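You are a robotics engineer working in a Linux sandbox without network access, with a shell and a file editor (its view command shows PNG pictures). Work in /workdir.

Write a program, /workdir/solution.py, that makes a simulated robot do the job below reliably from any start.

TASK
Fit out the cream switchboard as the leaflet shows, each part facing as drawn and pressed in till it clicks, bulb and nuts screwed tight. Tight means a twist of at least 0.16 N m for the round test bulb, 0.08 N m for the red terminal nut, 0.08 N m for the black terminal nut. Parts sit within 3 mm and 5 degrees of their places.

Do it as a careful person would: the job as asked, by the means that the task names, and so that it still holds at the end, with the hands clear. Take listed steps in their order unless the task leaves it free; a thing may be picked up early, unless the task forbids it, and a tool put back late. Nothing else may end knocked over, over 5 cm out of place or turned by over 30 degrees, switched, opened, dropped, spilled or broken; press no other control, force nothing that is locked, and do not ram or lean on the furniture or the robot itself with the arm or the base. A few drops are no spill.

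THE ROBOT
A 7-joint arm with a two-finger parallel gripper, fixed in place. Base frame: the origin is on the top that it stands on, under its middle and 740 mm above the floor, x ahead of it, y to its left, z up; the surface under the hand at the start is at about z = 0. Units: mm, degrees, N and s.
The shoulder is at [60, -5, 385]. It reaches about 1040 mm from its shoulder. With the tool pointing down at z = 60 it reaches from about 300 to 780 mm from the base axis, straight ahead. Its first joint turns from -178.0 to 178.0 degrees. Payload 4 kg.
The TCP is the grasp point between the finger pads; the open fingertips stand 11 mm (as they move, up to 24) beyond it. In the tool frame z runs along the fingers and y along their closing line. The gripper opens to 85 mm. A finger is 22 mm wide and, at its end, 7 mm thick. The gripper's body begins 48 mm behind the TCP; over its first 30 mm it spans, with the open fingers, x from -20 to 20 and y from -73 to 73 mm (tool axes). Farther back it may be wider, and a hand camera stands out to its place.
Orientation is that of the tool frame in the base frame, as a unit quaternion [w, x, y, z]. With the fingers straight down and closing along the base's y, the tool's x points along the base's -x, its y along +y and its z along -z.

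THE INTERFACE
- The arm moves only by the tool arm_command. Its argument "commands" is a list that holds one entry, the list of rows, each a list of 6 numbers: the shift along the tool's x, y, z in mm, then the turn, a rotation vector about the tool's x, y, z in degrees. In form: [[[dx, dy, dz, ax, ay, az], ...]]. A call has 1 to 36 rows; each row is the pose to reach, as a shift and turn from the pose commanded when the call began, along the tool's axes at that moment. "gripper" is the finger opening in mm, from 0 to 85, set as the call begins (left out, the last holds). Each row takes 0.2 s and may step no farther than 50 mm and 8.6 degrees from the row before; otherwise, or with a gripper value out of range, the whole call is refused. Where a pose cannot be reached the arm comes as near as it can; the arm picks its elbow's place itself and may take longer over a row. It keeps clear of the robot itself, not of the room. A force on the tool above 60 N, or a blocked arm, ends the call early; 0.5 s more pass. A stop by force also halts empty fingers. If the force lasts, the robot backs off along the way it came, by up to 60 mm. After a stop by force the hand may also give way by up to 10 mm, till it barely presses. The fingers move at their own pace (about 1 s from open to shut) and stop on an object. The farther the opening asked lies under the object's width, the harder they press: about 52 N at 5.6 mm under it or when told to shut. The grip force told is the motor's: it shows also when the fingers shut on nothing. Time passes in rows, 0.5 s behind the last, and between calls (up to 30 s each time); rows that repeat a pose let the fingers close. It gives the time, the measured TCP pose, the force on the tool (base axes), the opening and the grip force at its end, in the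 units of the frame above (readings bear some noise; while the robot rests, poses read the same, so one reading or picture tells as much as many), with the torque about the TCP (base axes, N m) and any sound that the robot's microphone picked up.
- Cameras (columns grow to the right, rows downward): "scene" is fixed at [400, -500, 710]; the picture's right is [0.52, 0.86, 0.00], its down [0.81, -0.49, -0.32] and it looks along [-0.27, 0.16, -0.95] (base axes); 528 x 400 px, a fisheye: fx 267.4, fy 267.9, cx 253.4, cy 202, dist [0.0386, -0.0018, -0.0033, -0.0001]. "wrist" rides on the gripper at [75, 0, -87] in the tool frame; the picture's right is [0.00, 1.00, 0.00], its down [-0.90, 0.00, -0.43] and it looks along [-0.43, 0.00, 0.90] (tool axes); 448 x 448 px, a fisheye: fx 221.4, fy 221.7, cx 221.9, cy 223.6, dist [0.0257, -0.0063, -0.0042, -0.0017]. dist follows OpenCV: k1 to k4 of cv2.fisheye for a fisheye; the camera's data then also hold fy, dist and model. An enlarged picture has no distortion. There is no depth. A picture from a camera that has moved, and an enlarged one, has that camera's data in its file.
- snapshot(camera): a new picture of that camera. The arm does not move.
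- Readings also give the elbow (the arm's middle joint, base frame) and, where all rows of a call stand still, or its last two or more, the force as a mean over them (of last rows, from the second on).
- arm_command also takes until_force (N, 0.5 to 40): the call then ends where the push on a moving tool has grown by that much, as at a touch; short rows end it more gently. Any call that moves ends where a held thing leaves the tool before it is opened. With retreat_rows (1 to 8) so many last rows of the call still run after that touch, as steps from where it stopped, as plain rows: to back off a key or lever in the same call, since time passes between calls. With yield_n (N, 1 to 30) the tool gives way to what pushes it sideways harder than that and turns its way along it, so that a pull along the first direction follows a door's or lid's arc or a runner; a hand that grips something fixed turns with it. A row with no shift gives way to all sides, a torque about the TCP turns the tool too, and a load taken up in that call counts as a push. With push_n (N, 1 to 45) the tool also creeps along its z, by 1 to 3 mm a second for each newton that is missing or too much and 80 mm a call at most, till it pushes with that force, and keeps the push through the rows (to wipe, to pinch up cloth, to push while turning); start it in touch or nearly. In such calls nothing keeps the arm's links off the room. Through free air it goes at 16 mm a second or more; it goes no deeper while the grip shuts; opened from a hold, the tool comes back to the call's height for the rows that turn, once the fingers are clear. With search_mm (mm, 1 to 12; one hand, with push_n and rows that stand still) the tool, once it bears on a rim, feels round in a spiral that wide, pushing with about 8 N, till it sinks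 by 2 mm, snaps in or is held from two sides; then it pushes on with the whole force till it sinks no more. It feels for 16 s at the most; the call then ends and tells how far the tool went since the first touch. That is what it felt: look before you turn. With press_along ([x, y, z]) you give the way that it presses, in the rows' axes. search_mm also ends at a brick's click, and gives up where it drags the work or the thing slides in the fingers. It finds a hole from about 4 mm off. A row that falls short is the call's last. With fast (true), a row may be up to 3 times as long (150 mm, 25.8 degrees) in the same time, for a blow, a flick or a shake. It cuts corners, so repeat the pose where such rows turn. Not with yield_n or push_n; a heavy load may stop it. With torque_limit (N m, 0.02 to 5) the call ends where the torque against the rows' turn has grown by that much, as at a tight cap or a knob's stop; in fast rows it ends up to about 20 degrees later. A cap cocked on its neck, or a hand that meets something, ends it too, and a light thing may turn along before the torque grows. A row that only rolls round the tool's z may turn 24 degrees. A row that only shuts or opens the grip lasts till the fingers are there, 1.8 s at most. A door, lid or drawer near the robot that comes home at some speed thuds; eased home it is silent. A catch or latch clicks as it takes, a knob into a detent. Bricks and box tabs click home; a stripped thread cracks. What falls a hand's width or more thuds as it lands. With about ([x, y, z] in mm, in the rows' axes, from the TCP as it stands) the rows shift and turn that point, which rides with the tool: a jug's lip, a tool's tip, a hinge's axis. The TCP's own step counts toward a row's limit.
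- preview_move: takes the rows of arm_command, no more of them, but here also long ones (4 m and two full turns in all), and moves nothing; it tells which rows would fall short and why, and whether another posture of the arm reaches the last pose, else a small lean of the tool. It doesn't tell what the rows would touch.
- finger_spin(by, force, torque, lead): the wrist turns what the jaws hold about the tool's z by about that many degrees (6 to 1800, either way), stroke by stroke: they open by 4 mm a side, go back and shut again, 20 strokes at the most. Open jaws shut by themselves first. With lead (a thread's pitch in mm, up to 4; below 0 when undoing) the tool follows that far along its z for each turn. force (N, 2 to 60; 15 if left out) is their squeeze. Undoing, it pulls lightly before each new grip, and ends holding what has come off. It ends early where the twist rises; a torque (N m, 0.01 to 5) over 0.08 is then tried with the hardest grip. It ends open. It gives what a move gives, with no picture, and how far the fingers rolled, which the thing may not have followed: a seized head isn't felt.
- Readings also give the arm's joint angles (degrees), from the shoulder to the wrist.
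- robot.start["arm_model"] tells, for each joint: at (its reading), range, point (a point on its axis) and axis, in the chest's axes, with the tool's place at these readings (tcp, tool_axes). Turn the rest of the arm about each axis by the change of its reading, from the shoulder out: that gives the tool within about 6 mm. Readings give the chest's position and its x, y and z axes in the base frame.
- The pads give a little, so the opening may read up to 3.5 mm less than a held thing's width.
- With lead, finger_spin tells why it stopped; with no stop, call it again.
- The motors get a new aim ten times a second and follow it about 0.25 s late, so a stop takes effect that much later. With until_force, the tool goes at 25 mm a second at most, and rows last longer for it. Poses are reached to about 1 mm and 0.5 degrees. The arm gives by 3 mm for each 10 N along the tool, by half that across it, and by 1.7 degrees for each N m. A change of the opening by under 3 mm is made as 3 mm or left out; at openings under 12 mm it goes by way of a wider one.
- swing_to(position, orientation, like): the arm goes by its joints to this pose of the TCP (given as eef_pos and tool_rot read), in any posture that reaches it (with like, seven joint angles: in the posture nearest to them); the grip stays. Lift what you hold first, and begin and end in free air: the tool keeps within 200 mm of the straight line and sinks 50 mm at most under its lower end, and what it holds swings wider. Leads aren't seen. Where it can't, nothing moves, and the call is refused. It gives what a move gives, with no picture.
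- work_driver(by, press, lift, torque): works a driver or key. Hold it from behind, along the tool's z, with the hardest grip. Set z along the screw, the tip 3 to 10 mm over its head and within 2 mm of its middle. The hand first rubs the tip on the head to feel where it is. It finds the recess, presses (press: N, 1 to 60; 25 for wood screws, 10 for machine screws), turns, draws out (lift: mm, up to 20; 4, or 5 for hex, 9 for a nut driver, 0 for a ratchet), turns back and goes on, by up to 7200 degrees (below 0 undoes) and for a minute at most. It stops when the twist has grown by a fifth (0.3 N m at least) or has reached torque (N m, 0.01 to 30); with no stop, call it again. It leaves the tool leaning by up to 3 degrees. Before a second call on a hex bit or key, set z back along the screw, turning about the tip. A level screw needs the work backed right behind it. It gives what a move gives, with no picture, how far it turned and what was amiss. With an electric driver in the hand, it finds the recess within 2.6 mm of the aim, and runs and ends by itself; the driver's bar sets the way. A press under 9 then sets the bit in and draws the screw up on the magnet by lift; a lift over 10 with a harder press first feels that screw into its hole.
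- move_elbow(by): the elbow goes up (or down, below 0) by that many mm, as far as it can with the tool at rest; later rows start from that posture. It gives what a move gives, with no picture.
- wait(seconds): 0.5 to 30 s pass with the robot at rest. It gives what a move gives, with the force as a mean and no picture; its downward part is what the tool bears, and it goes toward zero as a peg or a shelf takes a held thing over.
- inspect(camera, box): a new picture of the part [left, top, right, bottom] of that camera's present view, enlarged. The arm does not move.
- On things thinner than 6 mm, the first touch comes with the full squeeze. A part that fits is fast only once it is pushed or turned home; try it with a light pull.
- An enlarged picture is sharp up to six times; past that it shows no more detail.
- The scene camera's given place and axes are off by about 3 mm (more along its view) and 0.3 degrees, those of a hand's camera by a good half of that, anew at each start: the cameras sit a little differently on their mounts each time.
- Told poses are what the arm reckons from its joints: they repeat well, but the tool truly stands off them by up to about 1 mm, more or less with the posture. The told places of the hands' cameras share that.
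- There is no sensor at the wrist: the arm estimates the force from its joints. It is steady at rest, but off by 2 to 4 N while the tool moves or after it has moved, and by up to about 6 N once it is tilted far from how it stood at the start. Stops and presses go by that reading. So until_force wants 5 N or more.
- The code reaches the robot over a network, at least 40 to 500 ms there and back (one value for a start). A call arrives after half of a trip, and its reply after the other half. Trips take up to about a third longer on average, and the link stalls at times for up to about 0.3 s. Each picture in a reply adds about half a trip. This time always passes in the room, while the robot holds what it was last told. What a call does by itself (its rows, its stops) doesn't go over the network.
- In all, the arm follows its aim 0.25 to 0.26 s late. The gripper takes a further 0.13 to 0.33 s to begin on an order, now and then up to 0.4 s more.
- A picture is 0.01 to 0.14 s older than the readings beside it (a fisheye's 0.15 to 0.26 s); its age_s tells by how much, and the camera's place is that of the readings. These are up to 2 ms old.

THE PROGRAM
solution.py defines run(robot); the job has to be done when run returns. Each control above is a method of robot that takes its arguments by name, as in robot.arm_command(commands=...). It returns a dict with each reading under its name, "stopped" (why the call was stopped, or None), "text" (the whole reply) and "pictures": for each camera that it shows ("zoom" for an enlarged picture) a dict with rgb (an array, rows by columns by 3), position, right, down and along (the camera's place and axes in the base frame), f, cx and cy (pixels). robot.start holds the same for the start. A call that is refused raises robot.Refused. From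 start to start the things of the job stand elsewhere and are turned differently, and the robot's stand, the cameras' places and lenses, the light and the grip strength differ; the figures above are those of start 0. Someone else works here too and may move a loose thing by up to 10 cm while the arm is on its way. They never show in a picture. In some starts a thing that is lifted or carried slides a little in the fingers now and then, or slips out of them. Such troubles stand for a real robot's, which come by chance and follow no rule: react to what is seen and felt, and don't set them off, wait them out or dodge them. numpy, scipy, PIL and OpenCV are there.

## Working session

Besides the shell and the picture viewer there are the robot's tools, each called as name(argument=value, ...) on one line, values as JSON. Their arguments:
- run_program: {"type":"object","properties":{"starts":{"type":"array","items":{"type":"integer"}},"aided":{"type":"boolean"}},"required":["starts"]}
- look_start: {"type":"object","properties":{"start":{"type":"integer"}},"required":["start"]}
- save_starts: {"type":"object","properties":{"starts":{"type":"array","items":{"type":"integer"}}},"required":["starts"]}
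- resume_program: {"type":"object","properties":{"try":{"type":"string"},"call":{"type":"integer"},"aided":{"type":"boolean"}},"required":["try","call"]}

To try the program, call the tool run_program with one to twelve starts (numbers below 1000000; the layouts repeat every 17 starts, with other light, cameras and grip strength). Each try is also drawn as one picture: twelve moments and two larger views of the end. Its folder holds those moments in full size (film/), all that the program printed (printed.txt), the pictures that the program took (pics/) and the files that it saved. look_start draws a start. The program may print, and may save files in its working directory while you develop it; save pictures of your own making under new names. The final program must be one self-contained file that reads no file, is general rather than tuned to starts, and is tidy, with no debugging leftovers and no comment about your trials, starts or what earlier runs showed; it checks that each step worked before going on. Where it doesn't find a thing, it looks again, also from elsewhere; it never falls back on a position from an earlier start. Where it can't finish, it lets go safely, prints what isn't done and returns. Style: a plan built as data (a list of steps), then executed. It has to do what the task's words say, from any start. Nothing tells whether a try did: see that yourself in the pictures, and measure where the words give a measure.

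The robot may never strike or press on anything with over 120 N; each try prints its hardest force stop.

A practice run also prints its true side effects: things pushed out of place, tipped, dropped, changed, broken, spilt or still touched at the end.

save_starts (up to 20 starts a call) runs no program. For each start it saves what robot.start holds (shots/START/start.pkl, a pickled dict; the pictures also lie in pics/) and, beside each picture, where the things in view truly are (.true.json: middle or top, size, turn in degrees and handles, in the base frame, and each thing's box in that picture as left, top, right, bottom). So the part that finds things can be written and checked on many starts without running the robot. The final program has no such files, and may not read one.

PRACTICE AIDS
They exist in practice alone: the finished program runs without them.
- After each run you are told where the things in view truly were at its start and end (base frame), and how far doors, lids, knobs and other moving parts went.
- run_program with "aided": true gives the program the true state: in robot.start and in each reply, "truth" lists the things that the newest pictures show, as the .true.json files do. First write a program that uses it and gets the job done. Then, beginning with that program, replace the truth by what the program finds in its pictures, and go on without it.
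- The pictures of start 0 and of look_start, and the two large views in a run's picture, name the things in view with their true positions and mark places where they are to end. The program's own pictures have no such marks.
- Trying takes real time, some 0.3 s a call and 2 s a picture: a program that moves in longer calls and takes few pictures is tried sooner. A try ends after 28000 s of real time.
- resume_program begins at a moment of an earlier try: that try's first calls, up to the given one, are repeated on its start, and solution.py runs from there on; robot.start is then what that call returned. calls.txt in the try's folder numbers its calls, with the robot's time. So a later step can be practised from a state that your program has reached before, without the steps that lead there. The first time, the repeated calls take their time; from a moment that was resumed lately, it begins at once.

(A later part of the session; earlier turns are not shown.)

```bash
cd /workdir && cat src/d_plan.py src/e_arm.py
```

```text
# ---------------------------------------------------------------------------------------------------------------------
# Kinematics and planning
# ---------------------------------------------------------------------------------------------------------------------

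SHOULDER = np.array([60.0, 0.0, 385.0])
UPPER_ARM, FOREARM, WRIST_TO_TCP = 420.8, 314.4, 309.5
JOINT_LOW = np.array([-175, -126, -175, 2, -175, -117, -175.0])
JOINT_HIGH = np.array([112, 126, 175, 145, 175, 117, 175.0])  # The first joint keeps the arm this side of the post.
UPRIGHT_ARM = np.array([0, 0, 0, 100, 0, 80, 0.0])
SWIVELS = np.array([0, -15, 15, -30, 30.0])
STEEPEST_TILT = 68.0
HOVER = 60.0
LOW_LEVELS = (0, 135, 175, 230)
ALL_LEVELS = LOW_LEVELS + (330, 480)
OVERHANG = Thing(ROBOT[:1], np.eye(4))


def about(axis, radians):
    """Turns about the y (1) or z (2) axis, for an array of angles."""
    i, j = (axis + 1) % 3, (axis + 2) % 3
    turns = np.zeros(np.shape(radians) + (3, 3))
    turns[..., axis, axis] = 1
    turns[..., i, i] = turns[..., j, j] = np.cos(radians)
    turns[..., j, i], turns[..., i, j] = np.sin(radians), -np.sin(radians)
    return turns


def forward(joints):
    """Elbow, wrist and tool pose for a set of joint angles, or for a stack of them."""
    q = np.radians(np.moveaxis(joints, -1, 0))
    upper = about(2, q[0]) @ about(1, q[1])
    fore = upper @ about(2, -q[2]) @ about(1, q[3])
    hand = fore @ about(2, -q[4]) @ about(1, q[5]) @ about(2, np.pi - q[6])
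    elbow = SHOULDER + UPPER_ARM * upper[..., 2]
    wrist = elbow + FOREARM * fore[..., 2]
    tool = np.zeros(hand.shape[:-2] + (4, 4)) + np.eye(4)
    tool[..., :3, :3], tool[..., :3, 3] = hand, wrist + WRIST_TO_TCP * hand[..., 2]
    return elbow, wrist, tool


def postures(tools):
    """Joint angles for each tool pose: one set for each swivel of the elbow and each side of the wrist."""
    reach = (tools[:, :3, 3] - WRIST_TO_TCP * tools[:, :3, 2] - SHOULDER)[:, None]
    distance = np.linalg.norm(reach, axis=-1, keepdims=True)
    along = (distance ** 2 + UPPER_ARM ** 2 - FOREARM ** 2) / (2 * distance)
    side = unit(np.cross(Z, reach))
    swivel = np.radians(SWIVELS)[:, None]
    outward = np.cos(swivel) * np.cross(unit(reach), side) + np.sin(swivel) * side
    elbow = along * unit(reach) + np.sqrt(np.maximum(UPPER_ARM ** 2 - along ** 2, 0)) * outward
    q1, q2 = np.arctan2(elbow[..., 1], elbow[..., 0]), np.arccos(np.clip(elbow[..., 2] / UPPER_ARM, -1, 1))
    back = np.sum(elbow[..., :2] * reach[..., :2], -1) < 0
    q1, q2 = q1 - np.pi * np.sign(q1) * back, np.where(back, -q2, q2)
    upper = about(2, q1) @ about(1, q2)
    fore = np.einsum("...ji,...j->...i", upper, reach - elbow)
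    q3 = -np.arctan2(fore[..., 1], fore[..., 0])
    bend = (distance[..., 0] ** 2 - UPPER_ARM ** 2 - FOREARM ** 2) / (2 * UPPER_ARM * FOREARM)
    q4 = np.arccos(np.clip(bend, -1, 1)) + 0 * q1
    hand = np.swapaxes(upper @ about(2, -q3) @ about(1, q4), -1, -2) @ tools[:, None, :3, :3]
    q5, q6 = -np.arctan2(hand[..., 1, 2], hand[..., 0, 2]), np.arccos(np.clip(hand[..., 2, 2], -1, 1))
    q7 = -np.arctan2(-hand[..., 2, 1], hand[..., 2, 0])
    sides = [np.stack([q1, q2, q3, q4, q5 + flip, q6 * np.cos(flip), q7 + flip], -1) for flip in (0, np.pi)]
    return (np.degrees(np.concatenate(sides, 1)) + 180) % 360 - 180


def strain(joints):
    """A cost for each posture of `postures`; it grows near limits and singular postures and is infinite beyond."""
    margin = np.minimum(joints - JOINT_LOW, JOINT_HIGH - joints)
    wanted = np.array([20, 15, 20, 6, 30, 12, 30])
    cost = 3 * np.sum(np.maximum(1 - margin / wanted, 0) ** 2, -1) + np.abs(np.tile(SWIVELS, 2)) / 25
    cost += 0.5 * np.maximum(1 - np.abs(joints[..., 5]) / 15, 0) + 2 * np.maximum(1 - joints[..., 3] / 45, 0)
    return np.where(np.all(margin > wanted / 4, -1) & (joints[..., 3] > 15), cost, np.inf)


def ease(tools, rise=HOVER):
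    """For each tool pose and side of the wrist: the cost of working there and up to `rise` above, and the posture above."""
    levels = np.array([postures(shift(z=z) @ tools) for z in (0, rise / 2, rise)])
    jump = np.abs(np.diff(levels, axis=0)).max((0, -1))
    cost = (strain(levels).max(0) + np.where(jump < 45, jump / 45, np.inf)).reshape(len(tools), 2, len(SWIVELS))
    best = cost.argmin(2) + (0, len(SWIVELS))
    return cost.min(2), levels[-1, np.arange(len(tools))[:, None], best]


def skin(solid, pitch):
    """Points on the surface of a solid, about `pitch` apart."""
    points = [solid.points]
    for corners in solid.points[ConvexHull(solid.points).simplices]:
        steps = int(np.linalg.norm(corners - np.roll(corners, 1, 0), axis=1).max() / pitch) + 1
        weights = [(i, j, steps - i - j) for i in range(steps + 1) for j in range(steps + 1 - i)]
        points.append(np.array(weights) @ corners / steps)
    points = np.concatenate(points)
    return points[np.unique(np.floor(points / pitch * 1.3), axis=0, return_index=True)[1]]


def balls(points, radius):
    return np.column_stack([points, np.full(len(points), radius)])


BODY_BALLS = np.concatenate([balls(skin(solid, 14), 4) for solid in PALM + CAMERA_MOUNT])


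@functools.lru_cache(None)
def hand_balls(gap):
    """The hand as small balls (x, y, z, radius); the radius holds the doubt about its shape."""
    return np.concatenate([BODY_BALLS] + [balls(skin(solid, 4), 0) if k % 5 < 2 else balls(skin(solid, 9), 2)
                                          for k, solid in enumerate(finger_solids(gap))])


def load_balls(gap, held):
    """The hand with what it holds, if anything."""
    return np.concatenate([hand_balls(round(gap))] + ([balls(held.corners, 3)] if held else []))


def placed_balls(pose, cloud):
    return np.column_stack([apply(pose, cloud[:, :3]), cloud[:, 3]])


def arm_balls(joints):
    elbow, wrist, _ = forward(joints)
    return balls(np.concatenate([np.linspace(SHOULDER, elbow, 10)[5:], np.linspace(elbow, wrist, 8)]), 52)


def clearance(cloud, things, enough=30.0):
    """The least distance between the balls and the things, counted up to `enough`."""
    least = enough
    for thing in things:
        low, high = thing.bounds()
        reach = cloud[:, 3:] + least
        near = cloud[np.all((cloud[:, :3] > low - reach) & (cloud[:, :3] < high + reach), 1)]
        if len(near):
            local = apply(inverse(thing.pose), near[:, :3])
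            for solid in thing.bulk():
                outside = (local @ solid.planes[:, :3].T + solid.planes[:, 3]).max(1)
                least = min(least, (outside - near[:, 3]).min() - thing.doubt)
    return least


@dataclass
class Hold:
    """A way to hold a part: the tool's pose in the part's frame, and the part's width between the pads."""
    tool: np.ndarray
    width: float
    cost: float
    slack: float = 9.0

    @property
    def opening(self):
        return min(round(self.width + self.slack), 85)


UPRIGHT_HOLDS = [(0, 0, 9)]
SQUARE_HOLDS = [(lean, 0, 9) for lean in range(0, 360, 6)]
TIGHT_HOLDS = [(lean, 0, 5) for lean in range(0, 360, 6)]
SKEW_HOLDS = [(lean, skew, 7) for lean in range(0, 360, 12) for skew in (-26, -18, -10, 10, 18, 26)]


def holds(kind, sources, goals, floors, styles):
    """The firm holds in which the hand stays over both floors with the part at a source and at a goal.

    Each style is a lean about the closing line, a skew of that line against the faces, and the slack of the open fingers.
    """
    ends = [(np.unique(poses[:, 2].round(3), axis=0), floor) for poses, floor in zip((sources, goals), floors)]
    found = []
    for grip, (lean, skew, slack) in itertools.product(kind.grips, styles):
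        patch = apply(inverse(turn(Y, 180 + lean)), np.insert(grip.patch, 1, 0, axis=1))[:, [0, 2]]
        middle = patch.mean(0)
        axes = grip.axes @ turn(Y, 180 + lean) @ moved(np.eye(4), np.array([0, 0, 0, skew, 0, 0]), middle[1] * Z)
        if any((rows[:, :3] @ axes[:3, 2]).min() > -np.cos(np.radians(STEEPEST_TILT)) for rows, _ in ends):
            continue
        short = grip.width / 2 * abs(np.sin(np.radians(skew)))
        aside = 0 if styles is UPRIGHT_HOLDS else 9
        tips = lattice((middle[0] - aside, patch[:, 1].min()), (middle[0] + aside, patch[:, 1].max() + 9), 1.0)
        inside = np.minimum(11 - np.abs(patch[:, 0] - tips[:, :1]), tips[:, 1:] - short - patch[:, 1])
        cover = np.clip(inside - 0.5, 0, 1.5) / 1.5
        area = np.maximum(cover.sum(1), 1e-6)
        off_centre = np.linalg.norm(cover @ patch / area[:, None] - middle, axis=1)
        cost = 1.2 * np.sqrt(min(len(patch), 170) / area) + off_centre / 6 + np.abs(tips[:, 0] - middle[0]) / 12
        cost += np.maximum(3 - inside.max(1), 0)
        for rows, floor in ends:
            steepest = rows[(rows[:, :3] @ axes[:3, 2]).argmin()] @ axes
            room = (tips @ steepest[[0, 2]] + steepest[3] - floor
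                    - 11 * abs(steepest[0]) - (grip.width / 2 + 12) * abs(steepest[1]))
            cost += np.where(room > 1.2, 0.4 * np.maximum(3 - room, 0), np.inf)
        deepest = tips[cost.argmin(), 1]
        for limit in (np.inf, deepest - 2.5):
            limited = np.where(tips[:, 1] < limit, cost, np.inf)
            k = limited.argmin()
            if limited[k] < 6:
                tool = axes @ shift(tips[k, 0], 0, tips[k, 1] - finger_tip(grip.width))
                found += [Hold(tool @ turn(Z, spin), grip.width + abs(skew) / 10, limited[k] + abs(skew) / 10 + grip.cost, slack)
                          for spin in (0, 180)]
    return found


@dataclass
class Stand:
    """A pose of the tool at work, the pose of the part there, and the arm's posture when it hovers a `way` off."""
    tool: np.ndarray
    part: np.ndarray
    joints: np.ndarray
    cost: float
    way: tuple = (0, 0, HOVER)

    def off(self, share):
        """The shift by this share of the way."""
        return shift(*np.multiply(share, self.way))

    def slanted(self):
        """The same stand, reached along the fingers."""
        way = -self.tool[:3, 2] * HOVER / max(-self.tool[2, 2], 0.6)
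        options = postures((shift(*way) @ self.tool)[None])[0]
        cost = strain(options) + np.abs(options - self.joints).max(1) / 20
        return Stand(self.tool, self.part, options[cost.argmin()], self.cost + cost.min(), tuple(way))


def crowding(stand, opening, things, kind):
    """A cost for how near the hand and the arm come to things, and a part of this kind to the overhang, on the stand's way."""
    cloud = hand_balls(opening)
    room = min(clearance(placed_balls(stand.tool, cloud), things, 10), clearance(arm_balls(stand.joints), things, 10))
    for share in (0.5, 0.25, 0.75, 1):
        if room > 0.7:
            room = clearance(placed_balls(stand.off(share) @ stand.tool, cloud), things, room)
        if room > 0.7 and kind:
            room = clearance(balls(apply(stand.off(share) @ stand.part, kind.corners), 3), [OVERHANG], room)
    return 6 / room - 0.6 if room > 0.7 else np.inf


def stands(options, poses):
    """For each hold, the ways to stand at one of the part's poses, not yet checked for room."""
    tools = poses[None] @ np.array([hold.tool for hold in options])[:, None]
    tilt = np.degrees(np.arccos(np.clip(-tools[..., 2, 2], -1, 1)))
    level = tilt < STEEPEST_TILT + 0.5
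    cost, joints = np.full(tilt.shape + (2,), np.inf), np.zeros(tilt.shape + (2, 7))
    cost[level], joints[level] = ease(tools[level])
    cost += (tilt[..., None] / 60) ** 2
    return [[Stand(tools[h, k], poses[k], joints[h, k, side], cost[h, k, side]) for k, side in np.argwhere(np.isfinite(cost[h]))]
            for h in range(len(options))]


def roomiest(candidates, near, opening, things, limit=14.0, kind=None):
    """The best of the stands once their room and their way from a posture count, if it costs less than the limit."""
    best = None
    ways = [np.abs(stand.joints - near).max() / 150 for stand in candidates]
    for cost, stand in sorted(((stand.cost + way, stand) for stand, way in zip(candidates, ways)), key=lambda pair: pair[0]):
        if cost >= limit:
            break
        cost += crowding(stand, opening, things, kind)
        if cost < limit:
            best, limit = replace(stand, cost=cost), cost
    return best


@dataclass
class Carry:
    hold: Hold
    pick: Stand
    put: Stand


def plan_carry(kind, pose, goals, floors, things, styles, limit=15.0):
    """The best way to take a part from its pose to one of the goals in one hold."""
    sources = pose @ kind.spins
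    options = holds(kind, sources, goals, floors, styles)
    if not options:
        return None
    trials = [(hold, picks, puts, min(pick.cost for pick in picks), min(put.cost for put in puts))
              for hold, picks, puts in zip(options, stands(options, sources), stands(options, goals)) if picks and puts]
    best, dead_ends = None, 0
    for hold, picks, puts, least_pick, least_put in sorted(trials, key=lambda trial: trial[0].cost + sum(trial[3:])):
        if hold.cost + least_pick + least_put >= limit - 0.5 or dead_ends > 12:
            break
        near = min(puts, key=lambda put: put.cost).joints if len(goals) <= ROUND else UPRIGHT_ARM
        if np.linalg.norm(pose[:2, 3] - OVERHANG.middle[:2]) < 280:
            picks += [pick.slanted() for pick in picks]
        pick = roomiest(picks, near, hold.opening, things, limit - hold.cost - least_put, kind)
        put = pick and roomiest(puts, pick.joints, hold.opening, things, limit - hold.cost - pick.cost)
        if put:
            cloud = load_balls(hold.width, Thing(kind.solids, inverse(hold.tool), kind=kind))
            if next(routes(pick.joints, put.joints, cloud, things, LOW_LEVELS), None):
                best, limit = Carry(hold, pick, put), hold.cost + pick.cost + put.cost
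            else:
                dead_ends += 1
    return best


def bend_to(joints, places):
    """The postures changed, mostly in shoulder and elbow, so that the TCP comes as near to the places as it can."""
    freedom = np.array([1, 1, 0.05, 1, 0.05, 0.05, 0])
    for _ in range(8):
        tips = forward(joints[:, None] + np.eye(8, 7, -1))[2][..., :3, 3]
        slopes = tips[:, 1:] - tips[:, :1]
        pull = np.linalg.solve(slopes.transpose(0, 2, 1) * freedom @ slopes + 0.2 * np.eye(3), (places - tips[:, 0])[..., None])
        joints = np.clip(joints + np.clip(freedom * (slopes @ pull)[..., 0], -20, 20), JOINT_LOW + 2, JOINT_HIGH - 2)
    return joints


def arc(start, end, level, draw, stretch):
    """Postures from one to another on which the TCP rounds the shoulder, not lower than the level.

    Midway the arc is drawn by a share toward an easy radius and away from the post, and the wrist is stretched by a share.
    """
    x, y, z = (forward(np.array([start, end]))[2][:, :3, 3] - SHOULDER * (1, 1, 0)).T
    count = np.abs((end - start) / (22, 22, 30, 25, 40, 35, 120)).max() + 2 * max(draw, stretch)
    shares = np.linspace(0, 1, int(np.ceil(max(count, 0.1))) + 1)
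    bump = np.sqrt(np.sin(np.pi * shares).clip(0))
    radius, bearing, height = (np.interp(shares, (0, 1), ends) for ends in (np.hypot(x, y), np.arctan2(y, x), z))
    radius += draw * bump * (340 - radius)
    bearing -= draw * bump * np.maximum(bearing - np.radians(40), 0)
    joints = start + shares[:, None] * (end - start)
    joints[:, 5] *= 1 - stretch * bump
    places = np.column_stack([radius * np.cos(bearing), radius * np.sin(bearing), np.maximum(height, level)])
    joints = bend_to(joints, places + SHOULDER * (1, 1, 0))
    return [start, *joints[int(z[0] > level - 10):len(joints) - int(z[1] > level - 10)], end]


def routes(start, end, cloud, things, levels):
    """Chains of postures to swing through, lowest first; near its two ends a chain may be as close to things as it is there."""
    def room(joints, margin):
        tool = forward(joints)[2]
        return tool[:3, 3], clearance(np.concatenate([placed_balls(tool, cloud), arm_balls(joints)]), things, margin)

    def fits(joints, margin):
        place, there = room(joints, margin)
        return there >= min(margin, *(at_end - 1 + np.linalg.norm(place - spot) / 8 for spot, at_end in ends))

    def between(a, b):
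        return np.linspace(a, b, int(np.abs(a - b).max() / 2.5) + 3)[1:-1]

    ends = [room(joints, 30) for joints in (start, end)]
    lowest = min(spot[2] for spot, _ in ends)
    shapes = itertools.product([level for level in levels if not 0 < level < lowest + 10], (0, 0.5, 1), (0, 0.6, 1))
    shapes = sorted(shapes, key=lambda shape: shape[0] / 100 + 0.6 * shape[1] + 0.8 * shape[2])
    for margin, shape in itertools.product((18, 8), shapes):
        chain = arc(start, end, *shape)
        if all(fits(joints, margin) for joints in chain[1:-1]):
            path = np.concatenate([between(a, b) for a, b in zip(chain, chain[1:])])
            if all(fits(joints, margin) for offset in (2, 0, 3, 1) for joints in path[offset::4]):
                yield chain[1:]


# ---------------------------------------------------------------------------------------------------------------------
# The arm and its camera
# ---------------------------------------------------------------------------------------------------------------------

class Setback(Exception):
    """A step did not go as planned; the job looks again at the given spots and tries anew."""

    def __init__(self, message, *spots):
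        super().__init__(message)
        self.spots = list(spots)


class Impasse(Setback):
    """A setback that trying anew is not likely to mend."""


def tool_pose(reading):
    pose = shift(*reading["eef_pos"])
    pose[:3, :3] = Rotation.from_quat(np.roll(reading["tool_rot"], -1)).as_matrix()
    return pose


def camera_pose(picture):
    pose = frame(picture["right"], picture["down"], picture["along"], picture["position"])
    pose[:3, :3] = Rotation.from_matrix(pose[:3, :3]).as_matrix()
    return pose


class Arm:
    def __init__(self, robot):
        self.robot, self.sounds = robot, []
        self.note(robot.start)
        self.lens = robot.start["pictures"].get("wrist") or robot.snapshot(camera="wrist")["pictures"]["wrist"]
        self.mount = inverse(self.pose) @ camera_pose(self.lens)
        self.mount_error = np.eye(4)

    def note(self, reply):
        self.reply, self.pose = reply, tool_pose(reply)
        self.joints, self.gap = np.array(reply["joint angles"], float), reply["finger_gap"]
        self.force = np.array(reply.get("mean force", reply["wrist_force"]), float)
        if reply.get("heard"):
            self.sounds.append(str(reply["heard"]))
        return reply["stopped"]

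    def call(self, control, **arguments):
        try:
            return getattr(self.robot, control)(**arguments)
        except self.robot.Refused as refusal:
            raise Setback(f"{control} was refused ({refusal})") from None

    def send(self, rows, **options):
        return self.note(self.call("arm_command", commands=[np.asarray(rows, float).tolist()], **options))

    def stay(self, rows=1, **options):
        return self.send(np.zeros((rows, 6)), **options)

    def rest(self):
        self.note(self.call("wait", seconds=0.5))

    def grip(self, opening):
        self.stay(gripper=float(np.clip(opening, 0, 85)))

    def glide(self, target, step=25.0, **options):
        """Moves the tool straight to the target; tells why it stopped short, if it did."""
        change = inverse(self.pose) @ target
        twist = np.concatenate([change[:3, 3], rotvec(change)])
        count = int(np.clip(np.ceil(max(np.linalg.norm(twist[:3]) / step, np.linalg.norm(twist[3:]) / 5)), 1, 35))
        return self.send(np.minimum(np.arange(1, count + 2) / count, 1)[:, None] * twist, **options)

    def miss(self, target):
        change = inverse(self.pose) @ target
        return max(np.linalg.norm(change[:3, 3]), np.linalg.norm(rotvec(change)))

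    def reach(self, target, within=2.0, **options):
        """Glides to the target, and again while it is off by more than `within` mm or degrees."""
        for _ in range(5):
            if self.glide(target, **options) and self.miss(target) > 2:
                raise Setback(f"the arm was stopped ({self.reply['stopped']})")
            if self.miss(target) < within:
                return
        if self.miss(target) > 2:
            raise Setback("the arm fell short")

    def feel(self, target, force=8.0):
        """Moves slowly toward the target till it is there or a touch has stopped it twice; gives the way that is left."""
        left = np.inf
        for _ in range(6):
            stopped = self.glide(target, 4.0, until_force=force)
            before, left = left, np.linalg.norm(target[:3, 3] - self.pose[:3, 3])
            if left < 1.2 or before - left < 1.0 or (not stopped and left < 2.0):
                break
        return left

    def swing(self, joints):
        """Swings to a posture near by, in halves if that is refused; tells whether it got there."""
        tool = forward(joints)[2]
        quaternion = np.roll(Rotation.from_matrix(tool[:3, :3]).as_quat(), 1)
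        try:
            reply = self.call("swing_to", position=tool[:3, 3].tolist(), orientation=quaternion.tolist(), like=joints.tolist())
        except Setback:
            return np.abs(joints - self.joints).max() > 20 and self.swing((self.joints + joints) / 2) and self.swing(joints)
        if self.note(reply):
            raise Setback(f"a swing was stopped ({reply['stopped']})")
        return True

    def look(self, points):
        """An enlarged picture of the hand camera that takes in these points; None if they are out of its view."""
        local = apply(inverse(self.pose @ self.mount), points)
        off_axis = np.arctan2(np.linalg.norm(local[:, :2], axis=1), local[:, 2])
        bent = off_axis * np.polyval([*self.lens["dist"][::-1], 1], off_axis ** 2)
        pixels = unit(local[:, :2]) * bent[:, None] * (self.lens["f"], self.lens["fy"]) + (self.lens["cx"], self.lens["cy"])
        box = np.clip(np.concatenate([pixels.min(0), pixels.max(0)]), 30, 417).round().astype(int)
        if off_axis.min() > 1 or min(box[2:] - box[:2]) < 16:
            return None
        picture = self.call("inspect", camera="wrist", box=box.tolist())["pictures"]["zoom"]
        return View(picture, camera_pose(picture) @ self.mount_error)
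```

```bash
cd /workdir && cat src/f_bench.py
```

```text
# ---------------------------------------------------------------------------------------------------------------------
# Knowing the work place
# ---------------------------------------------------------------------------------------------------------------------

STATIONS = [(x, y) for x, ys in ((360, (-160, 200)), (-20, (200, -160)), (-400, (200, -160))) for y in ys]
SURVEY_HEIGHT = 560.0
SURVEY_HALF = 220.0
SPOT_PITCH = 10.0


def square(plane, half):
    return apply(plane, np.insert(lattice((-half, -half), (half, half), half), 2, 0, axis=1))


def around(thing, margin=10):
    """Points that frame a thing in a picture."""
    return thing.middle + (thing.corners - thing.middle) * (1 + margin / thing.kind.radius)


def table_cells(spot, half):
    cells = lattice(spot[:2] - half, spot[:2] + half, SPOT_PITCH / 2)
    return set(map(tuple, np.round(cells / SPOT_PITCH).astype(int).tolist()))


def disc(diameter):
    return cv2.getStructuringElement(cv2.MORPH_ELLIPSE, (diameter, diameter))


class Bench:
    """What stands where, the looks that find it out, and the arm's ways between it all."""

    def __init__(self, arm):
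        self.arm = arm
        self.room = [Thing(TABLE, np.eye(4)), Thing(ROBOT, np.eye(4))]
        self.board = self.rack = None
        self.fitted, self.loose, self.clutter = {}, [], []
        self.held = None
        self.bare = set()

    def known(self, but=None):
        things = (*self.room, self.board, self.rack, *self.fitted.values(), *self.loose)
        return [thing for thing in things if thing and thing is not but]

    def obstacles(self, but=None):
        return self.known(but) + self.clutter

    def in_hand(self):
        return replace(self.held, pose=self.arm.pose @ self.held.pose)

    def floor_under(self, part):
        """The height of the table, the rack or the board, whichever is under the part."""
        for support, top in ((self.rack, RACK_TOP), (self.board, BOARD_TOP)):
            if np.all(np.abs(apply(inverse(support.pose), part.middle)[:2]) < support.solids[0].high[:2]):
                return top
        return 0.0

    def travel(self, joints):
        """Swings to a posture by a free route; by another if that is refused, and from higher up if there is none."""
        arm, refusals = self.arm, 0
        for _ in range(5):
            found = routes(arm.joints, joints, load_balls(arm.gap, self.held), self.obstacles(), ALL_LEVELS)
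            route = list(itertools.islice(found, 1 + 3 * refusals))
            if not route:
                arm.feel(shift(z=40) @ arm.pose)
            elif all(arm.swing(posture) for posture in route[-1]):
                return
            refusals += bool(route)
        raise Setback("there is no free way for the arm")

    def sight(self, points, but=None):
        """A view of the points, and the things other than `but` that may show in it."""
        view = self.arm.look(points)
        if view is None:
            raise Setback("the camera cannot see the place")
        others = self.known(but) + [Thing(finger_solids(self.arm.gap) + PALM, self.arm.pose)]
        return view, others + ([self.in_hand()] if self.held and but is not self.held else [])

    def look_down(self, spot, height, spins=(0, 90, 180, 270)):
        """Brings the hand camera to this height, as nearly over the spot as is easy, and aims it there."""
        way = spot[:2] - SHOULDER[:2]
        bearing = np.degrees(np.arctan2(way[1], way[0]))
        tools, costs = [], []
        for swerve, radius, spin in itertools.product(range(-45, 46, 15), range(240, 601, 60), spins):
            eye = SHOULDER * (1, 1, 0) + apply(turn(Z, bearing + swerve), radius * X) + height * Z
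            along = unit(spot - eye)
            across = unit(np.cross(along, apply(turn(Z, bearing + swerve + spin), X)))
            tools.append(frame(np.cross(across, along), across, along, eye) @ turn(Y, 5) @ shift(*-self.arm.mount[:3, 3]))
            costs.append((angle(along, -Z) / 14) ** 2)
        effort, joints = ease(np.array(tools), 0)
        options = [Stand(tools[k], None, joints[k, side], effort[k, side] + costs[k]) for k, side in np.argwhere(np.isfinite(effort))]
        stand = roomiest(options, self.arm.joints, 85, [replace(thing, doubt=thing.doubt + 25) for thing in self.obstacles()], 20)
        if not stand:
            raise Setback("there is no place to look from")
        self.travel(stand.joints)
        self.arm.rest()

    def locate(self, kind, spots, reach, known=None):
        """Finds a large thing near one of the spots, wherever it was known to be."""
        for spot in spots:
            try:
                self.look_down(spot, SURVEY_HEIGHT)
                view, others = self.sight(square(shift(*spot), reach + 0.6 * kind.radius), known)
                patch = Patch(view, others, shift(*spot), reach + 1.6 * kind.radius + 40, 6.0)
                thing = best_match(patch, search(patch, [kind], reach, 4)).thing
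                view, others = self.sight(around(thing, 50), known)
            except Setback:
                continue
            thing = refine(thing, [(view, others)], ON_TOP, reaches=(20, 14, 10, 7, 5, 3))
            patch = Patch(view, others, shift(*thing.middle[:2]), 1.6 * kind.radius + 20, kind.radius / 70)
            match = best_match(patch, [thing, replace(thing, pose=thing.pose @ turn(Z, 180))])
            if min(match.shown, match.edges, match.paint) > 0.45:
                return match.thing
        raise Setback(f"the {kind.name} is not to be seen")

    def calibrate(self):
        """Finds the board's exact pose, and how the camera truly sits on the hand, from views all round the board."""
        spot, sights = self.board.middle, []
        for height, spin in ((SURVEY_HEIGHT, 0), (340, 0), (230, 0), (230, 90), (340, 90), (SURVEY_HEIGHT, 180), (340, 180), (340, 270)):
            try:
                self.look_down(spot, height, [spin])
                sights.append(self.sight(self.board.corners, self.board))
            except Setback:
                continue
        told = [view.pose for view, _ in sights]
        doubts, twists = np.array([10, 10, 0.3, 0.03, 0.03, 3, 1.5, 1.5, 2, 0.25, 0.25, 0.25]), np.zeros(12)
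        start = self.board.pose
        for reach in (6, 4, 2.5, 1.5, 1.5):
            twists += solve([edge_equations(self.board, *sight, reach, spot) for sight in sights], doubts, -twists)
            self.board.pose = moved(start, twists[:6], spot)
            self.arm.mount_error = shift(*twists[6:9]) @ turn(twists[9:])
            for (view, _), pose in zip(sights, told):
                view.pose = pose @ self.arm.mount_error

    def explore(self):
        """Finds the board, the leaflet, the rack and the loose things."""
        self.clutter = [Thing([block("unseen", 4000, 4000, 0, 300)], np.eye(4))]
        self.arm.glide(shift(z=max(420 - self.arm.pose[2, 3], 0)) @ self.arm.pose, gripper=85)
        self.board = self.locate(BOARD, [apply(turn(Z, bearing), 340 * X) for bearing in (10, -30, 50, -70, 90)], 190)
        self.room.append(Thing(WALLS, self.board.pose))
        leaflet = self.locate(LEAFLET, apply(self.board.pose, [[0, 200, 0], [-200, 200, 0], [200, 200, 0]]), 130)
        self.room.append(Thing(LEAFLET_STAND, leaflet.pose, 6.0))
        self.clutter = [Thing([block("unseen", 4000, 4000, 0, 80)], np.eye(4))]
        self.calibrate()
        self.find_rack()
        self.clutter = []
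        self.survey_all()

    def find_rack(self):
        spots = [self.rack.middle * (1, 1, 0)] if self.rack else []
        spots += list(apply(self.board.pose, [[x, y, 0] for y in (100, -130) for x in (-330, 330)]))
        self.rack = self.locate(RACK, spots, 130, self.rack)

    def survey_all(self, offset=(0, 0), until=lambda: False):
        for x, y in STATIONS:
            if not until():
                self.survey(apply(self.board.pose, [x + offset[0], y + offset[1], 0]))

    def survey(self, spot, on_board=False):
        """Looks down on the table round the spot, and notes anew all that lies there."""
        plane = shift(*spot[:2], BOARD_TOP) @ turn(Z, heading(self.board.pose))
        self.arm.grip(85)
        try:
            self.look_down(spot * (1, 1, 0), SURVEY_HEIGHT)
        except Setback:
            return
        eye = (self.arm.pose @ self.arm.mount)[:3, 3]
        floor = shift(z=-BOARD_TOP) @ plane
        plane = shift(*(eye - floor[:3, 3]) * BOARD_TOP / eye[2]) @ floor
        half = SURVEY_HALF * (1 - BOARD_TOP / eye[2])
        blinds = [*self.room, self.board, Thing(finger_solids(85) + PALM, self.arm.pose)]
        for things in (self.loose, self.clutter):
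            things[:] = [thing for thing in things if np.abs(apply(inverse(floor), thing.middle)[:2]).max() > SURVEY_HALF - 35
                         or trace(blinds, eye, (thing.middle - eye)[None])[0][0] < 1 or self.floor_under(thing) == RACK_TOP]
        patches = []
        for x, y in itertools.product((-0.5, 0.5), repeat=2):
            try:
                patches.append(Patch(*self.sight(square(plane @ shift(x * half, y * half), 0.55 * half)), plane, half, 2.0))
            except Setback:
                continue
        if patches:
            self.sort_out(patches, on_board)

    def sort_out(self, patches, on_board):
        """Takes a closer picture of all that stands out in the patches; what is no part is noted as clutter."""
        ground, cell, eye = patches[0].ground, patches[0].cell, patches[0].view.eye
        seen = np.any([patch.open for patch in patches], 0) & (on_board | (ground[..., 2] < 1))
        odds = np.max([np.delete(patch.odds, [CHANNEL["table"]], 0).max(0) for patch in patches], 0)
        odd = ((cv2.GaussianBlur(np.maximum(odds, 0), (0, 0), 1.5) > 0.45) & seen).astype(np.uint8)
        spots = np.round(ground[..., :2] / SPOT_PITCH).astype(int)
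        self.bare |= set(map(tuple, spots[seen & (ground[..., 2] < 1)].tolist()))
        self.bare -= set(map(tuple, spots[odd > 0].tolist()))
        odd[cv2.dilate(cv2.morphologyEx(odd, cv2.MORPH_OPEN, disc(45)), disc(9)) > 0] = 0
        fixtures = [*self.room[1:], self.board, self.rack]
        for _ in range(40):
            thickness = cv2.distanceTransform(np.pad(odd, 1), cv2.DIST_L2, 5)[1:-1, 1:-1] * cell
            peak = np.unravel_index(np.argmax((thickness >= 5) * (thickness + cv2.GaussianBlur(thickness, (0, 0), 2))), odd.shape)
            if thickness[peak] < 5:
                break
            spot = ground[peak] + (eye - ground[peak]) * (1, 1, 0) * 12 / eye[2]
            match = self.identify(spot)
            done = np.linalg.norm(ground - ground[peak], axis=-1) < thickness[peak] + (6 if match else 16)
            if match:
                self.loose.append(replace(match.thing, doubt=2.0))
                covered = np.isfinite(trace([match.thing], eye, patches[0].rays)[0]).reshape(odd.shape)
                done |= cv2.dilate(covered.astype(np.uint8), disc(7)) > 0
            elif thickness[peak] > 8 and spot[2] < 1 and clearance(balls([spot + 20 * Z], 0), fixtures) >= 30:
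                rim = cv2.convexHull(ground[done & (odd > 0)][:, :2].astype(np.float32))[:, 0]
                height = np.clip(4 * thickness[peak], 20, 150)
                self.clutter.append(Thing([Solid("clutter", [[*xy, z] for xy in rim for z in (0, height)])], np.eye(4), 3.0))
            odd[done] = 0

    def identify(self, spot):
        """The part that lies at the spot, if there is one."""
        try:
            view, others = self.sight(square(shift(*spot) @ shift(z=12), 58))
        except Setback:
            return None
        match = recognise(view, others, spot, KINDS)
        twin = any(np.linalg.norm(thing.middle - match.thing.middle) < 18 for thing in self.loose)
        return match if match.good and not twin else None

    def free_spots(self, near, count):
        """Roomy places of the bare table that are easy to work at, not far from a point and well apart from each other."""
        cells = np.array(sorted(self.bare))
        low = cells.min(0) - 1
        bare = np.zeros(cells.max(0) - low + 2, np.uint8)
        bare[tuple((cells - low).T)] = 1
        margin = cv2.distanceTransform(bare, cv2.DIST_L2, 5)[tuple((cells - low).T)] * SPOT_PITCH
        spots = np.insert(cells * SPOT_PITCH, 2, 0, axis=1)
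        cost = ((np.linalg.norm(spots[:, :2] - SHOULDER[:2], axis=1) - 420) / 130) ** 2 + 3 * (70 / np.minimum(margin, 110)) ** 2
        cost += np.linalg.norm(spots - self.board.pose[:3, 3], axis=1) / 300 + np.linalg.norm(spots - near, axis=1) / 200
        above_table, chosen = self.obstacles()[1:], []
        for k in np.argsort(cost)[:1500]:
            if len(chosen) < count and margin[k] > 35 and all(np.linalg.norm(spots[k] - spot) > 70 for spot in chosen):
                if clearance(balls(spots[k] + [[0, 0, 10], [0, 0, 40]], 0), above_table, 50) >= 50:
                    chosen.append(spots[k])
        return chosen

    def lift_off(self, part):
        """Notes that a loose part no longer lies where it did."""
        self.loose.remove(part)
        if self.floor_under(part) < 1:
            self.bare |= table_cells(part.middle, part.kind.radius + 8)
```

```bash
cd /workdir && cat src/g_job.py
```

```text
# ---------------------------------------------------------------------------------------------------------------------
# The job
# ---------------------------------------------------------------------------------------------------------------------

SQUEEZE = 8.0
MOST_MOVES = 16
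MOST_MENDINGS = 3


def upright(part):
    return angle(part.pose[:3, 2], Z) < 20


class Fitter:
    """Carries out the steps of the plan."""

    def __init__(self, robot):
        self.arm = Arm(robot)
        self.bench = Bench(self.arm)
        self.hold, self.way_back = None, shift(z=HOVER)
        self.fast = set()

    def seat(self, step):
        return self.bench.board.pose @ shift(step.x, step.y, BOARD_TOP + step.z)

    def fit(self, step):
        """Brings a part of the step's kind home, by as many moves as it takes; tells whether it is."""
        impasses = mendings = 0
        for _ in range(MOST_MOVES):
            try:
                if step not in self.bench.fitted:
                    self.move(step)
                elif self.is_home(step):
                    return True
                elif mendings == MOST_MENDINGS:
                    break
                else:
                    mendings += 1
                    (self.screw_anew if step.kind.pitch else self.press_with_fingertips)(step)
            except Setback as setback:
                print(f"{step.kind.name}: {setback}")
                impasses += isinstance(setback, Impasse)
                self.recover(setback.spots)
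                if impasses > 1:
                    break
        return False

    def move(self, step):
        """One move of a loose part: into the seat if it can be held for that, else to where it can, else of a neighbour."""
        kind, seat = step.kind, self.seat(step)
        parts = self.find(kind)
        for part in filter(upright, parts):
            carry = self.plan(part, seat @ kind.spins, seat[2, 3], UPRIGHT_HOLDS if kind.pitch else SQUARE_HOLDS)
            if carry:
                if self.pick(part, carry):
                    self.insert(step, carry.put)
                return
        if kind is BULB:
            self.bench.find_rack()
        neighbours = [other for other in self.bench.loose if 0 < np.linalg.norm(other.middle - parts[0].middle) < 100]
        for styles, part in [*itertools.product([SQUARE_HOLDS, TIGHT_HOLDS, SKEW_HOLDS], parts),
                             *itertools.product([SQUARE_HOLDS], neighbours)]:
            for goals, floor, support in self.halfway_places(part):
                carry = self.plan(part, goals, floor, styles)
                if carry:
                    if self.pick(part, carry):
                        self.set_down(carry.put, support)
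                    return
        doubtful = [thing for thing in self.bench.clutter if np.linalg.norm(thing.middle - parts[0].middle) < 60]
        if not doubtful:
            raise Impasse("the hand has no room to take it", parts[0].middle)
        self.bench.clutter = [thing for thing in self.bench.clutter if thing not in doubtful]

    def plan(self, part, goals, floor, styles):
        return plan_carry(part.kind, part.pose, goals, (self.bench.floor_under(part), floor), self.bench.obstacles(part), styles)

    def find(self, kind):
        """The loose parts of a kind, surest first; looks for one if none is known."""
        bench = self.bench
        wanted = sum(step.kind is kind for step in STEPS if step not in bench.fitted)

        def parts():
            return sorted((part for part in bench.loose if part.kind is kind), key=lambda part: -part.merit)[:wanted]

        if not parts():
            bench.survey(bench.board.middle, on_board=True)
        for offset in ((0, 0), (150, 130), (-150, -130)):
            bench.survey_all(offset, until=parts)
        if not parts():
            raise Impasse("it is nowhere to be seen")
        return parts()

    def halfway_places(self, part):
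        """Where to take a part that cannot go into its seat as it lies, best first: goals, their floor, their support."""
        bench, kind = self.bench, part.kind
        if kind is BULB:
            yield bench.rack.pose @ BULB_POCKET @ kind.spins, RACK_TOP, bench.rack
        rests = sorted(kind.rests[2:], key=lambda rest: -rest[2, :3] @ part.pose[2, :3])
        spots = bench.free_spots(part.middle, 4)
        for rest in ([] if kind is BULB else kind.rests[:1]) + rests[:3]:
            goals = [shift(*spot) @ turn(Z, yaw) @ rest for spot in spots for yaw in range(0, 360, 30)]
            if goals:
                yield np.array(goals), 0.0, None

    def pick(self, part, carry):
        """Takes the part up; gives False if a close look shows that the move has to be planned anew."""
        arm, bench, hold = self.arm, self.bench, carry.hold
        arm.grip(hold.opening)
        bench.travel(carry.pick.joints)
        arm.reach(carry.pick.off(1) @ carry.pick.tool)
        arm.rest()
        match = confirm(part, *bench.sight(around(part), part), (4, 4, 0.3, 1, 1, 8))
        if not match.good:
            raise self.lost(part, "it is not where it was seen")
        part.pose, part.doubt = match.thing.pose, 1.0
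        source = min(part.pose @ part.kind.spins, key=lambda pose: np.linalg.norm(rotvec(inverse(pose) @ carry.pick.part)))
        change = np.linalg.norm(apply(source, part.kind.corners) - apply(carry.pick.part, part.kind.corners), axis=1).max()
        tool = source @ hold.tool
        if change > 8 or clearance(placed_balls(tool, hand_balls(hold.opening)), bench.obstacles(part)[1:], 5) < 0:
            return False
        arm.reach(carry.pick.off(0.75) @ tool, 1.0)
        self.way_back = carry.pick.off(1)
        if arm.feel(tool) > 2.5:
            raise self.lost(part, "the hand met something on its way down")
        arm.grip(hold.width - SQUEEZE)
        if abs(arm.gap - hold.width) > 3.5:
            arm.grip(max(hold.opening, arm.gap + 6))
            raise self.lost(part, "the fingers did not shut on it as they should")
        bench.lift_off(part)
        gripped = inverse(arm.pose) @ tool
        bench.held, self.hold = replace(part, pose=shift(y=-gripped[1, 3]) @ gripped @ inverse(hold.tool)), hold
        self.rise()
        self.check_grip()
        return True

    def lost(self, part, message):
        self.bench.loose.remove(part)
        return Setback(message, part.middle)

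    def rise(self):
        """Draws the hand back by the way that it came."""
        target, self.way_back = self.way_back @ self.arm.pose, shift(z=HOVER)
        if self.arm.glide(target, 12) and self.arm.miss(target) > 15:
            self.arm.feel(target)

    def check_grip(self):
        if abs(self.arm.gap - self.hold.width) > 3.5:
            raise Setback("it has slipped in the fingers")

    def measure_held(self):
        """Looks how the held part sits in the fingers."""
        arm, bench = self.arm, self.bench
        arm.rest()
        self.check_grip()
        part = bench.in_hand()
        view, others = bench.sight(around(part), bench.held)
        part, support = measure_in_hand(part, arm.pose, view, others[-1:])
        if support < 0.4:
            raise Setback("it does not sit in the fingers as it should")
        bench.held = replace(part, pose=inverse(arm.pose) @ part.pose)

    def bring(self, stand, support, entry):
        """Brings the held part just over its goal on the support; gives the goal and the tool pose that puts it there."""
        arm, bench = self.arm, self.bench

        def target():
            if bench.held.kind.pitch and support is bench.board:
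                lead = bench.held.kind.corners[:, 2].min() * Z
                plumb = goal @ self.hold.tool
                return shift(*apply(goal, lead) - apply(plumb @ bench.held.pose, lead)) @ plumb
            return goal @ inverse(bench.held.pose)

        bench.travel(stand.joints)
        arm.reach(shift(z=HOVER) @ stand.tool, 1.0)
        self.measure_held()
        goal = self.sight_goal(stand.part, support) if support else stand.part
        arm.reach(shift(z=HOVER - 10) @ target(), 1.0)
        if arm.feel(shift(z=entry + 6) @ target()) > 3:
            raise Setback("something is in the way to its place", goal[:3, 3])
        self.measure_held()
        arm.feel(shift(z=entry + 3) @ target())
        return goal, target()

    def sight_goal(self, goal, support):
        """The goal on the board or the rack, set right by a look at what is round it."""
        bench = self.bench
        near = [part for part in bench.fitted.values() if support is bench.board and 1 < np.linalg.norm((part.pose - goal)[:, 3]) < 110]
        whole = Thing(support.solids + [solid.placed(inverse(support.pose) @ part.pose) for part in near for solid in part.solids],
                      support.pose)
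        view, others = bench.sight(square(goal, 75), support)
        others = [thing for thing in others if thing not in near]
        doubts = (1.5, 1.5, 0.7, 0.02, 0.02, 0.1) if support is bench.board else (4, 4, 0.4, 0.02, 0.02, 2)
        seen = refine(whole, [(view, others)], doubts, reaches=(1.7 * doubts[0], 1.5, 1, 0.7))
        return seen.pose @ inverse(support.pose) @ goal

    def set_down(self, stand, support):
        """Stands the held part on the table or in the rack."""
        goal, target = self.bring(stand, support, 15 if support else 2)
        if self.arm.feel(shift(z=-2.5) @ target, 5) > 7:
            raise Setback("something is in the way where it was to stand", goal[:3, 3])
        self.check_grip()
        self.bench.loose.append(self.let_go(goal, 2.0))

    def let_go(self, pose, doubt):
        """Opens the fingers and lifts the hand off; gives the part, as left at that pose."""
        part, self.bench.held = replace(self.bench.held, pose=pose, doubt=doubt), None
        self.arm.grip(max(self.hold.opening, self.arm.gap))
        self.rise()
        return part

    def insert(self, step, stand):
        """Puts the held part into its seat and makes it fast."""
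        arm, bench, kind = self.arm, self.bench, step.kind
        goal, target = self.bring(stand, bench.board, kind.entry)

        def entered():
            return arm.pose[2, 3] - target[2, 3] < kind.entry - 2.5

        arm.sounds.clear()
        arm.feel(shift(z=-2) @ target)
        if not entered():
            arm.stay(4, push_n=10, search_mm=4, press_along=self.downward())
        if not entered() and arm.feel(shift(z=10) @ arm.pose, 5) < 4:
            raise Setback("it does not enter its seat")
        self.check_grip()
        if kind.pitch:
            self.screw(step, target, kind.torque)
        else:
            self.press(step, (20, 34))
        bench.fitted[step] = self.let_go(self.seat(step) @ turn(Z, heading(inverse(self.seat(step)) @ stand.part)), 0.5)

    def downward(self):
        return (-self.arm.pose[2, :3]).tolist()

    def clicked(self):
        return any("snap" in sound or "click" in sound for sound in self.arm.sounds)

    def press(self, step, forces):
        """Pushes down ever harder till the part clicks."""
        for force in forces:
            if not self.clicked():
                self.arm.stay(12, push_n=force, press_along=self.downward())
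        if self.clicked():
            self.fast.add(step)

    def screw(self, step, home, torque):
        """Turns the part till it stands fast against the torque, or the hand has followed the thread below its home."""
        arm = self.arm
        for _ in range(9):
            stopped = arm.note(arm.call("finger_spin", by=720, lead=step.kind.pitch, torque=torque))
            tight = "rose to the torque" in (stopped or "")
            if tight and arm.reply["fingers rolled"] < 30:
                self.fast.add(step)
            if step in self.fast or (stopped and not tight) or arm.pose[2, 3] < home[2, 3] - 3.5:
                return

    def is_home(self, step):
        """Whether the part has clicked or is tight, and a look shows it down in its seat."""
        arm, bench, part = self.arm, self.bench, self.bench.fitted[step]
        if np.linalg.norm(arm.pose[:3, 3] - part.middle) > 2 * HOVER:
            bench.look_down(part.middle, 300)
        arm.rest()
        home = replace(part, pose=self.sight_goal(part.pose, bench.board))
        height, support = measure_in_seat(home, *bench.sight(around(part), part))
        if support < 0.4:
            del bench.fitted[step]
            self.fast.discard(step)
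            raise Setback("it is not in its seat", part.middle)
        if height > 3:
            self.fast.discard(step)
        part.doubt = max(height, 0.5)
        return step in self.fast

    def go_over(self, step, options):
        """Brings the hand over the part in its seat in the best of these holds; gives the tool pose at the part."""
        part = self.bench.fitted[step]
        choices = [replace(stand, cost=stand.cost + hold.cost)
                   for hold, found in zip(options, stands(options, part.pose @ part.kind.spins)) for stand in found]
        stand = roomiest(choices, self.arm.joints, round(self.arm.gap), self.bench.obstacles(part))
        if not stand:
            raise Setback("the hand has no room at its seat")
        self.bench.travel(stand.joints)
        self.arm.reach(shift(z=HOVER - 15) @ stand.tool, 1.0)
        return stand.tool

    def press_with_fingertips(self, step):
        """Presses a part that has not clicked with the hardest push that a push fit may need."""
        kind, gap = step.kind, step.kind.press_gap
        top = 100 - cast(kind.solids, np.array([0, gap / 2 + 3, 100]), -Z[None])[0][0]
        options = [Hold(shift(z=top) @ turn(Z, spin) @ turn(Y, 180 + lean) @ shift(10 * np.sign(lean), 0, -finger_tip(gap)), gap, abs(lean) / 20)
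                   for spin in (0, 180) for lean in range(-42, 43, 6)]
        self.arm.grip(gap)
        tool = self.go_over(step, options)
        self.arm.sounds.clear()
        self.arm.feel(shift(z=-2) @ tool)
        self.press(step, (30, 45, 45))
        self.fast.add(step)
        self.rise()

    def screw_anew(self, step):
        """Takes a new hold of a part on its thread, and asks for less twist in case the pads slipped."""
        part, kind = self.bench.fitted[step], step.kind
        seat = part.pose[None]
        options = holds(kind, seat, seat, [seat[0, 2, 3]] * 2, UPRIGHT_HOLDS)
        self.arm.grip(options[0].opening)
        tool = self.go_over(step, options)
        if self.arm.feel(shift(z=part.doubt) @ tool) > 2.5:
            raise Setback("the hand met something on its way down")
        self.screw(step, tool, 0.7 * kind.torque)
        self.rise()

    def put_aside(self):
        """Lays what the hand still holds on a free place."""
        arm, bench = self.arm, self.bench
        hold = replace(self.hold, tool=inverse(bench.held.pose))
        for goals, _, _ in self.halfway_places(bench.in_hand()):
            stand = roomiest(stands([hold], goals)[0], arm.joints, hold.opening, bench.obstacles())
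            if stand:
                bench.travel(stand.joints)
                arm.reach(shift(z=HOVER) @ stand.tool)
                arm.feel(stand.tool, 5)
                return bench.loose.append(self.let_go(stand.part, 4.0))
        raise Setback("there is no place to put it down")

    def recover(self, spots):
        """After a setback: lifts the hand, puts down what it still holds, and looks where things have got to."""
        arm, bench = self.arm, self.bench
        for spot in spots:
            bench.bare -= table_cells(spot, 40)
        for _ in range(3):
            try:
                self.rise()
                if bench.held and arm.gap < self.hold.width - SQUEEZE + 1.5:
                    spots.append(bench.in_hand().middle)
                    bench.held = None
                if bench.held:
                    self.put_aside()
                break
            except Setback as setback:
                print(f"Putting a part down: {setback}")
        if bench.held:
            arm.feel(shift(z=-arm.pose[2, 3]) @ arm.pose, 5)
            spots.append(self.let_go(bench.in_hand().pose, 0).middle)
        for spot in spots:
            bench.survey(spot, on_board=True)


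def run(robot):
    fitter, done = Fitter(robot), []
    try:
        fitter.bench.explore()
        for stage in PLAN:
            for step in stage + stage:
                beneath = [other for other in STEPS if (other.x, other.y) == (step.x, step.y) and other.z < step.z]
                if step not in done and all(other in done for other in beneath) and fitter.fit(step):
                    done.append(step)
        fitter.rise()
    except Setback as setback:
        print(f"Stopped: {setback}")
    undone = [step.kind.name for step in STEPS if step not in done]
    print("Not done: " + ", ".join(undone) if undone else "The switchboard is fitted out.")
```

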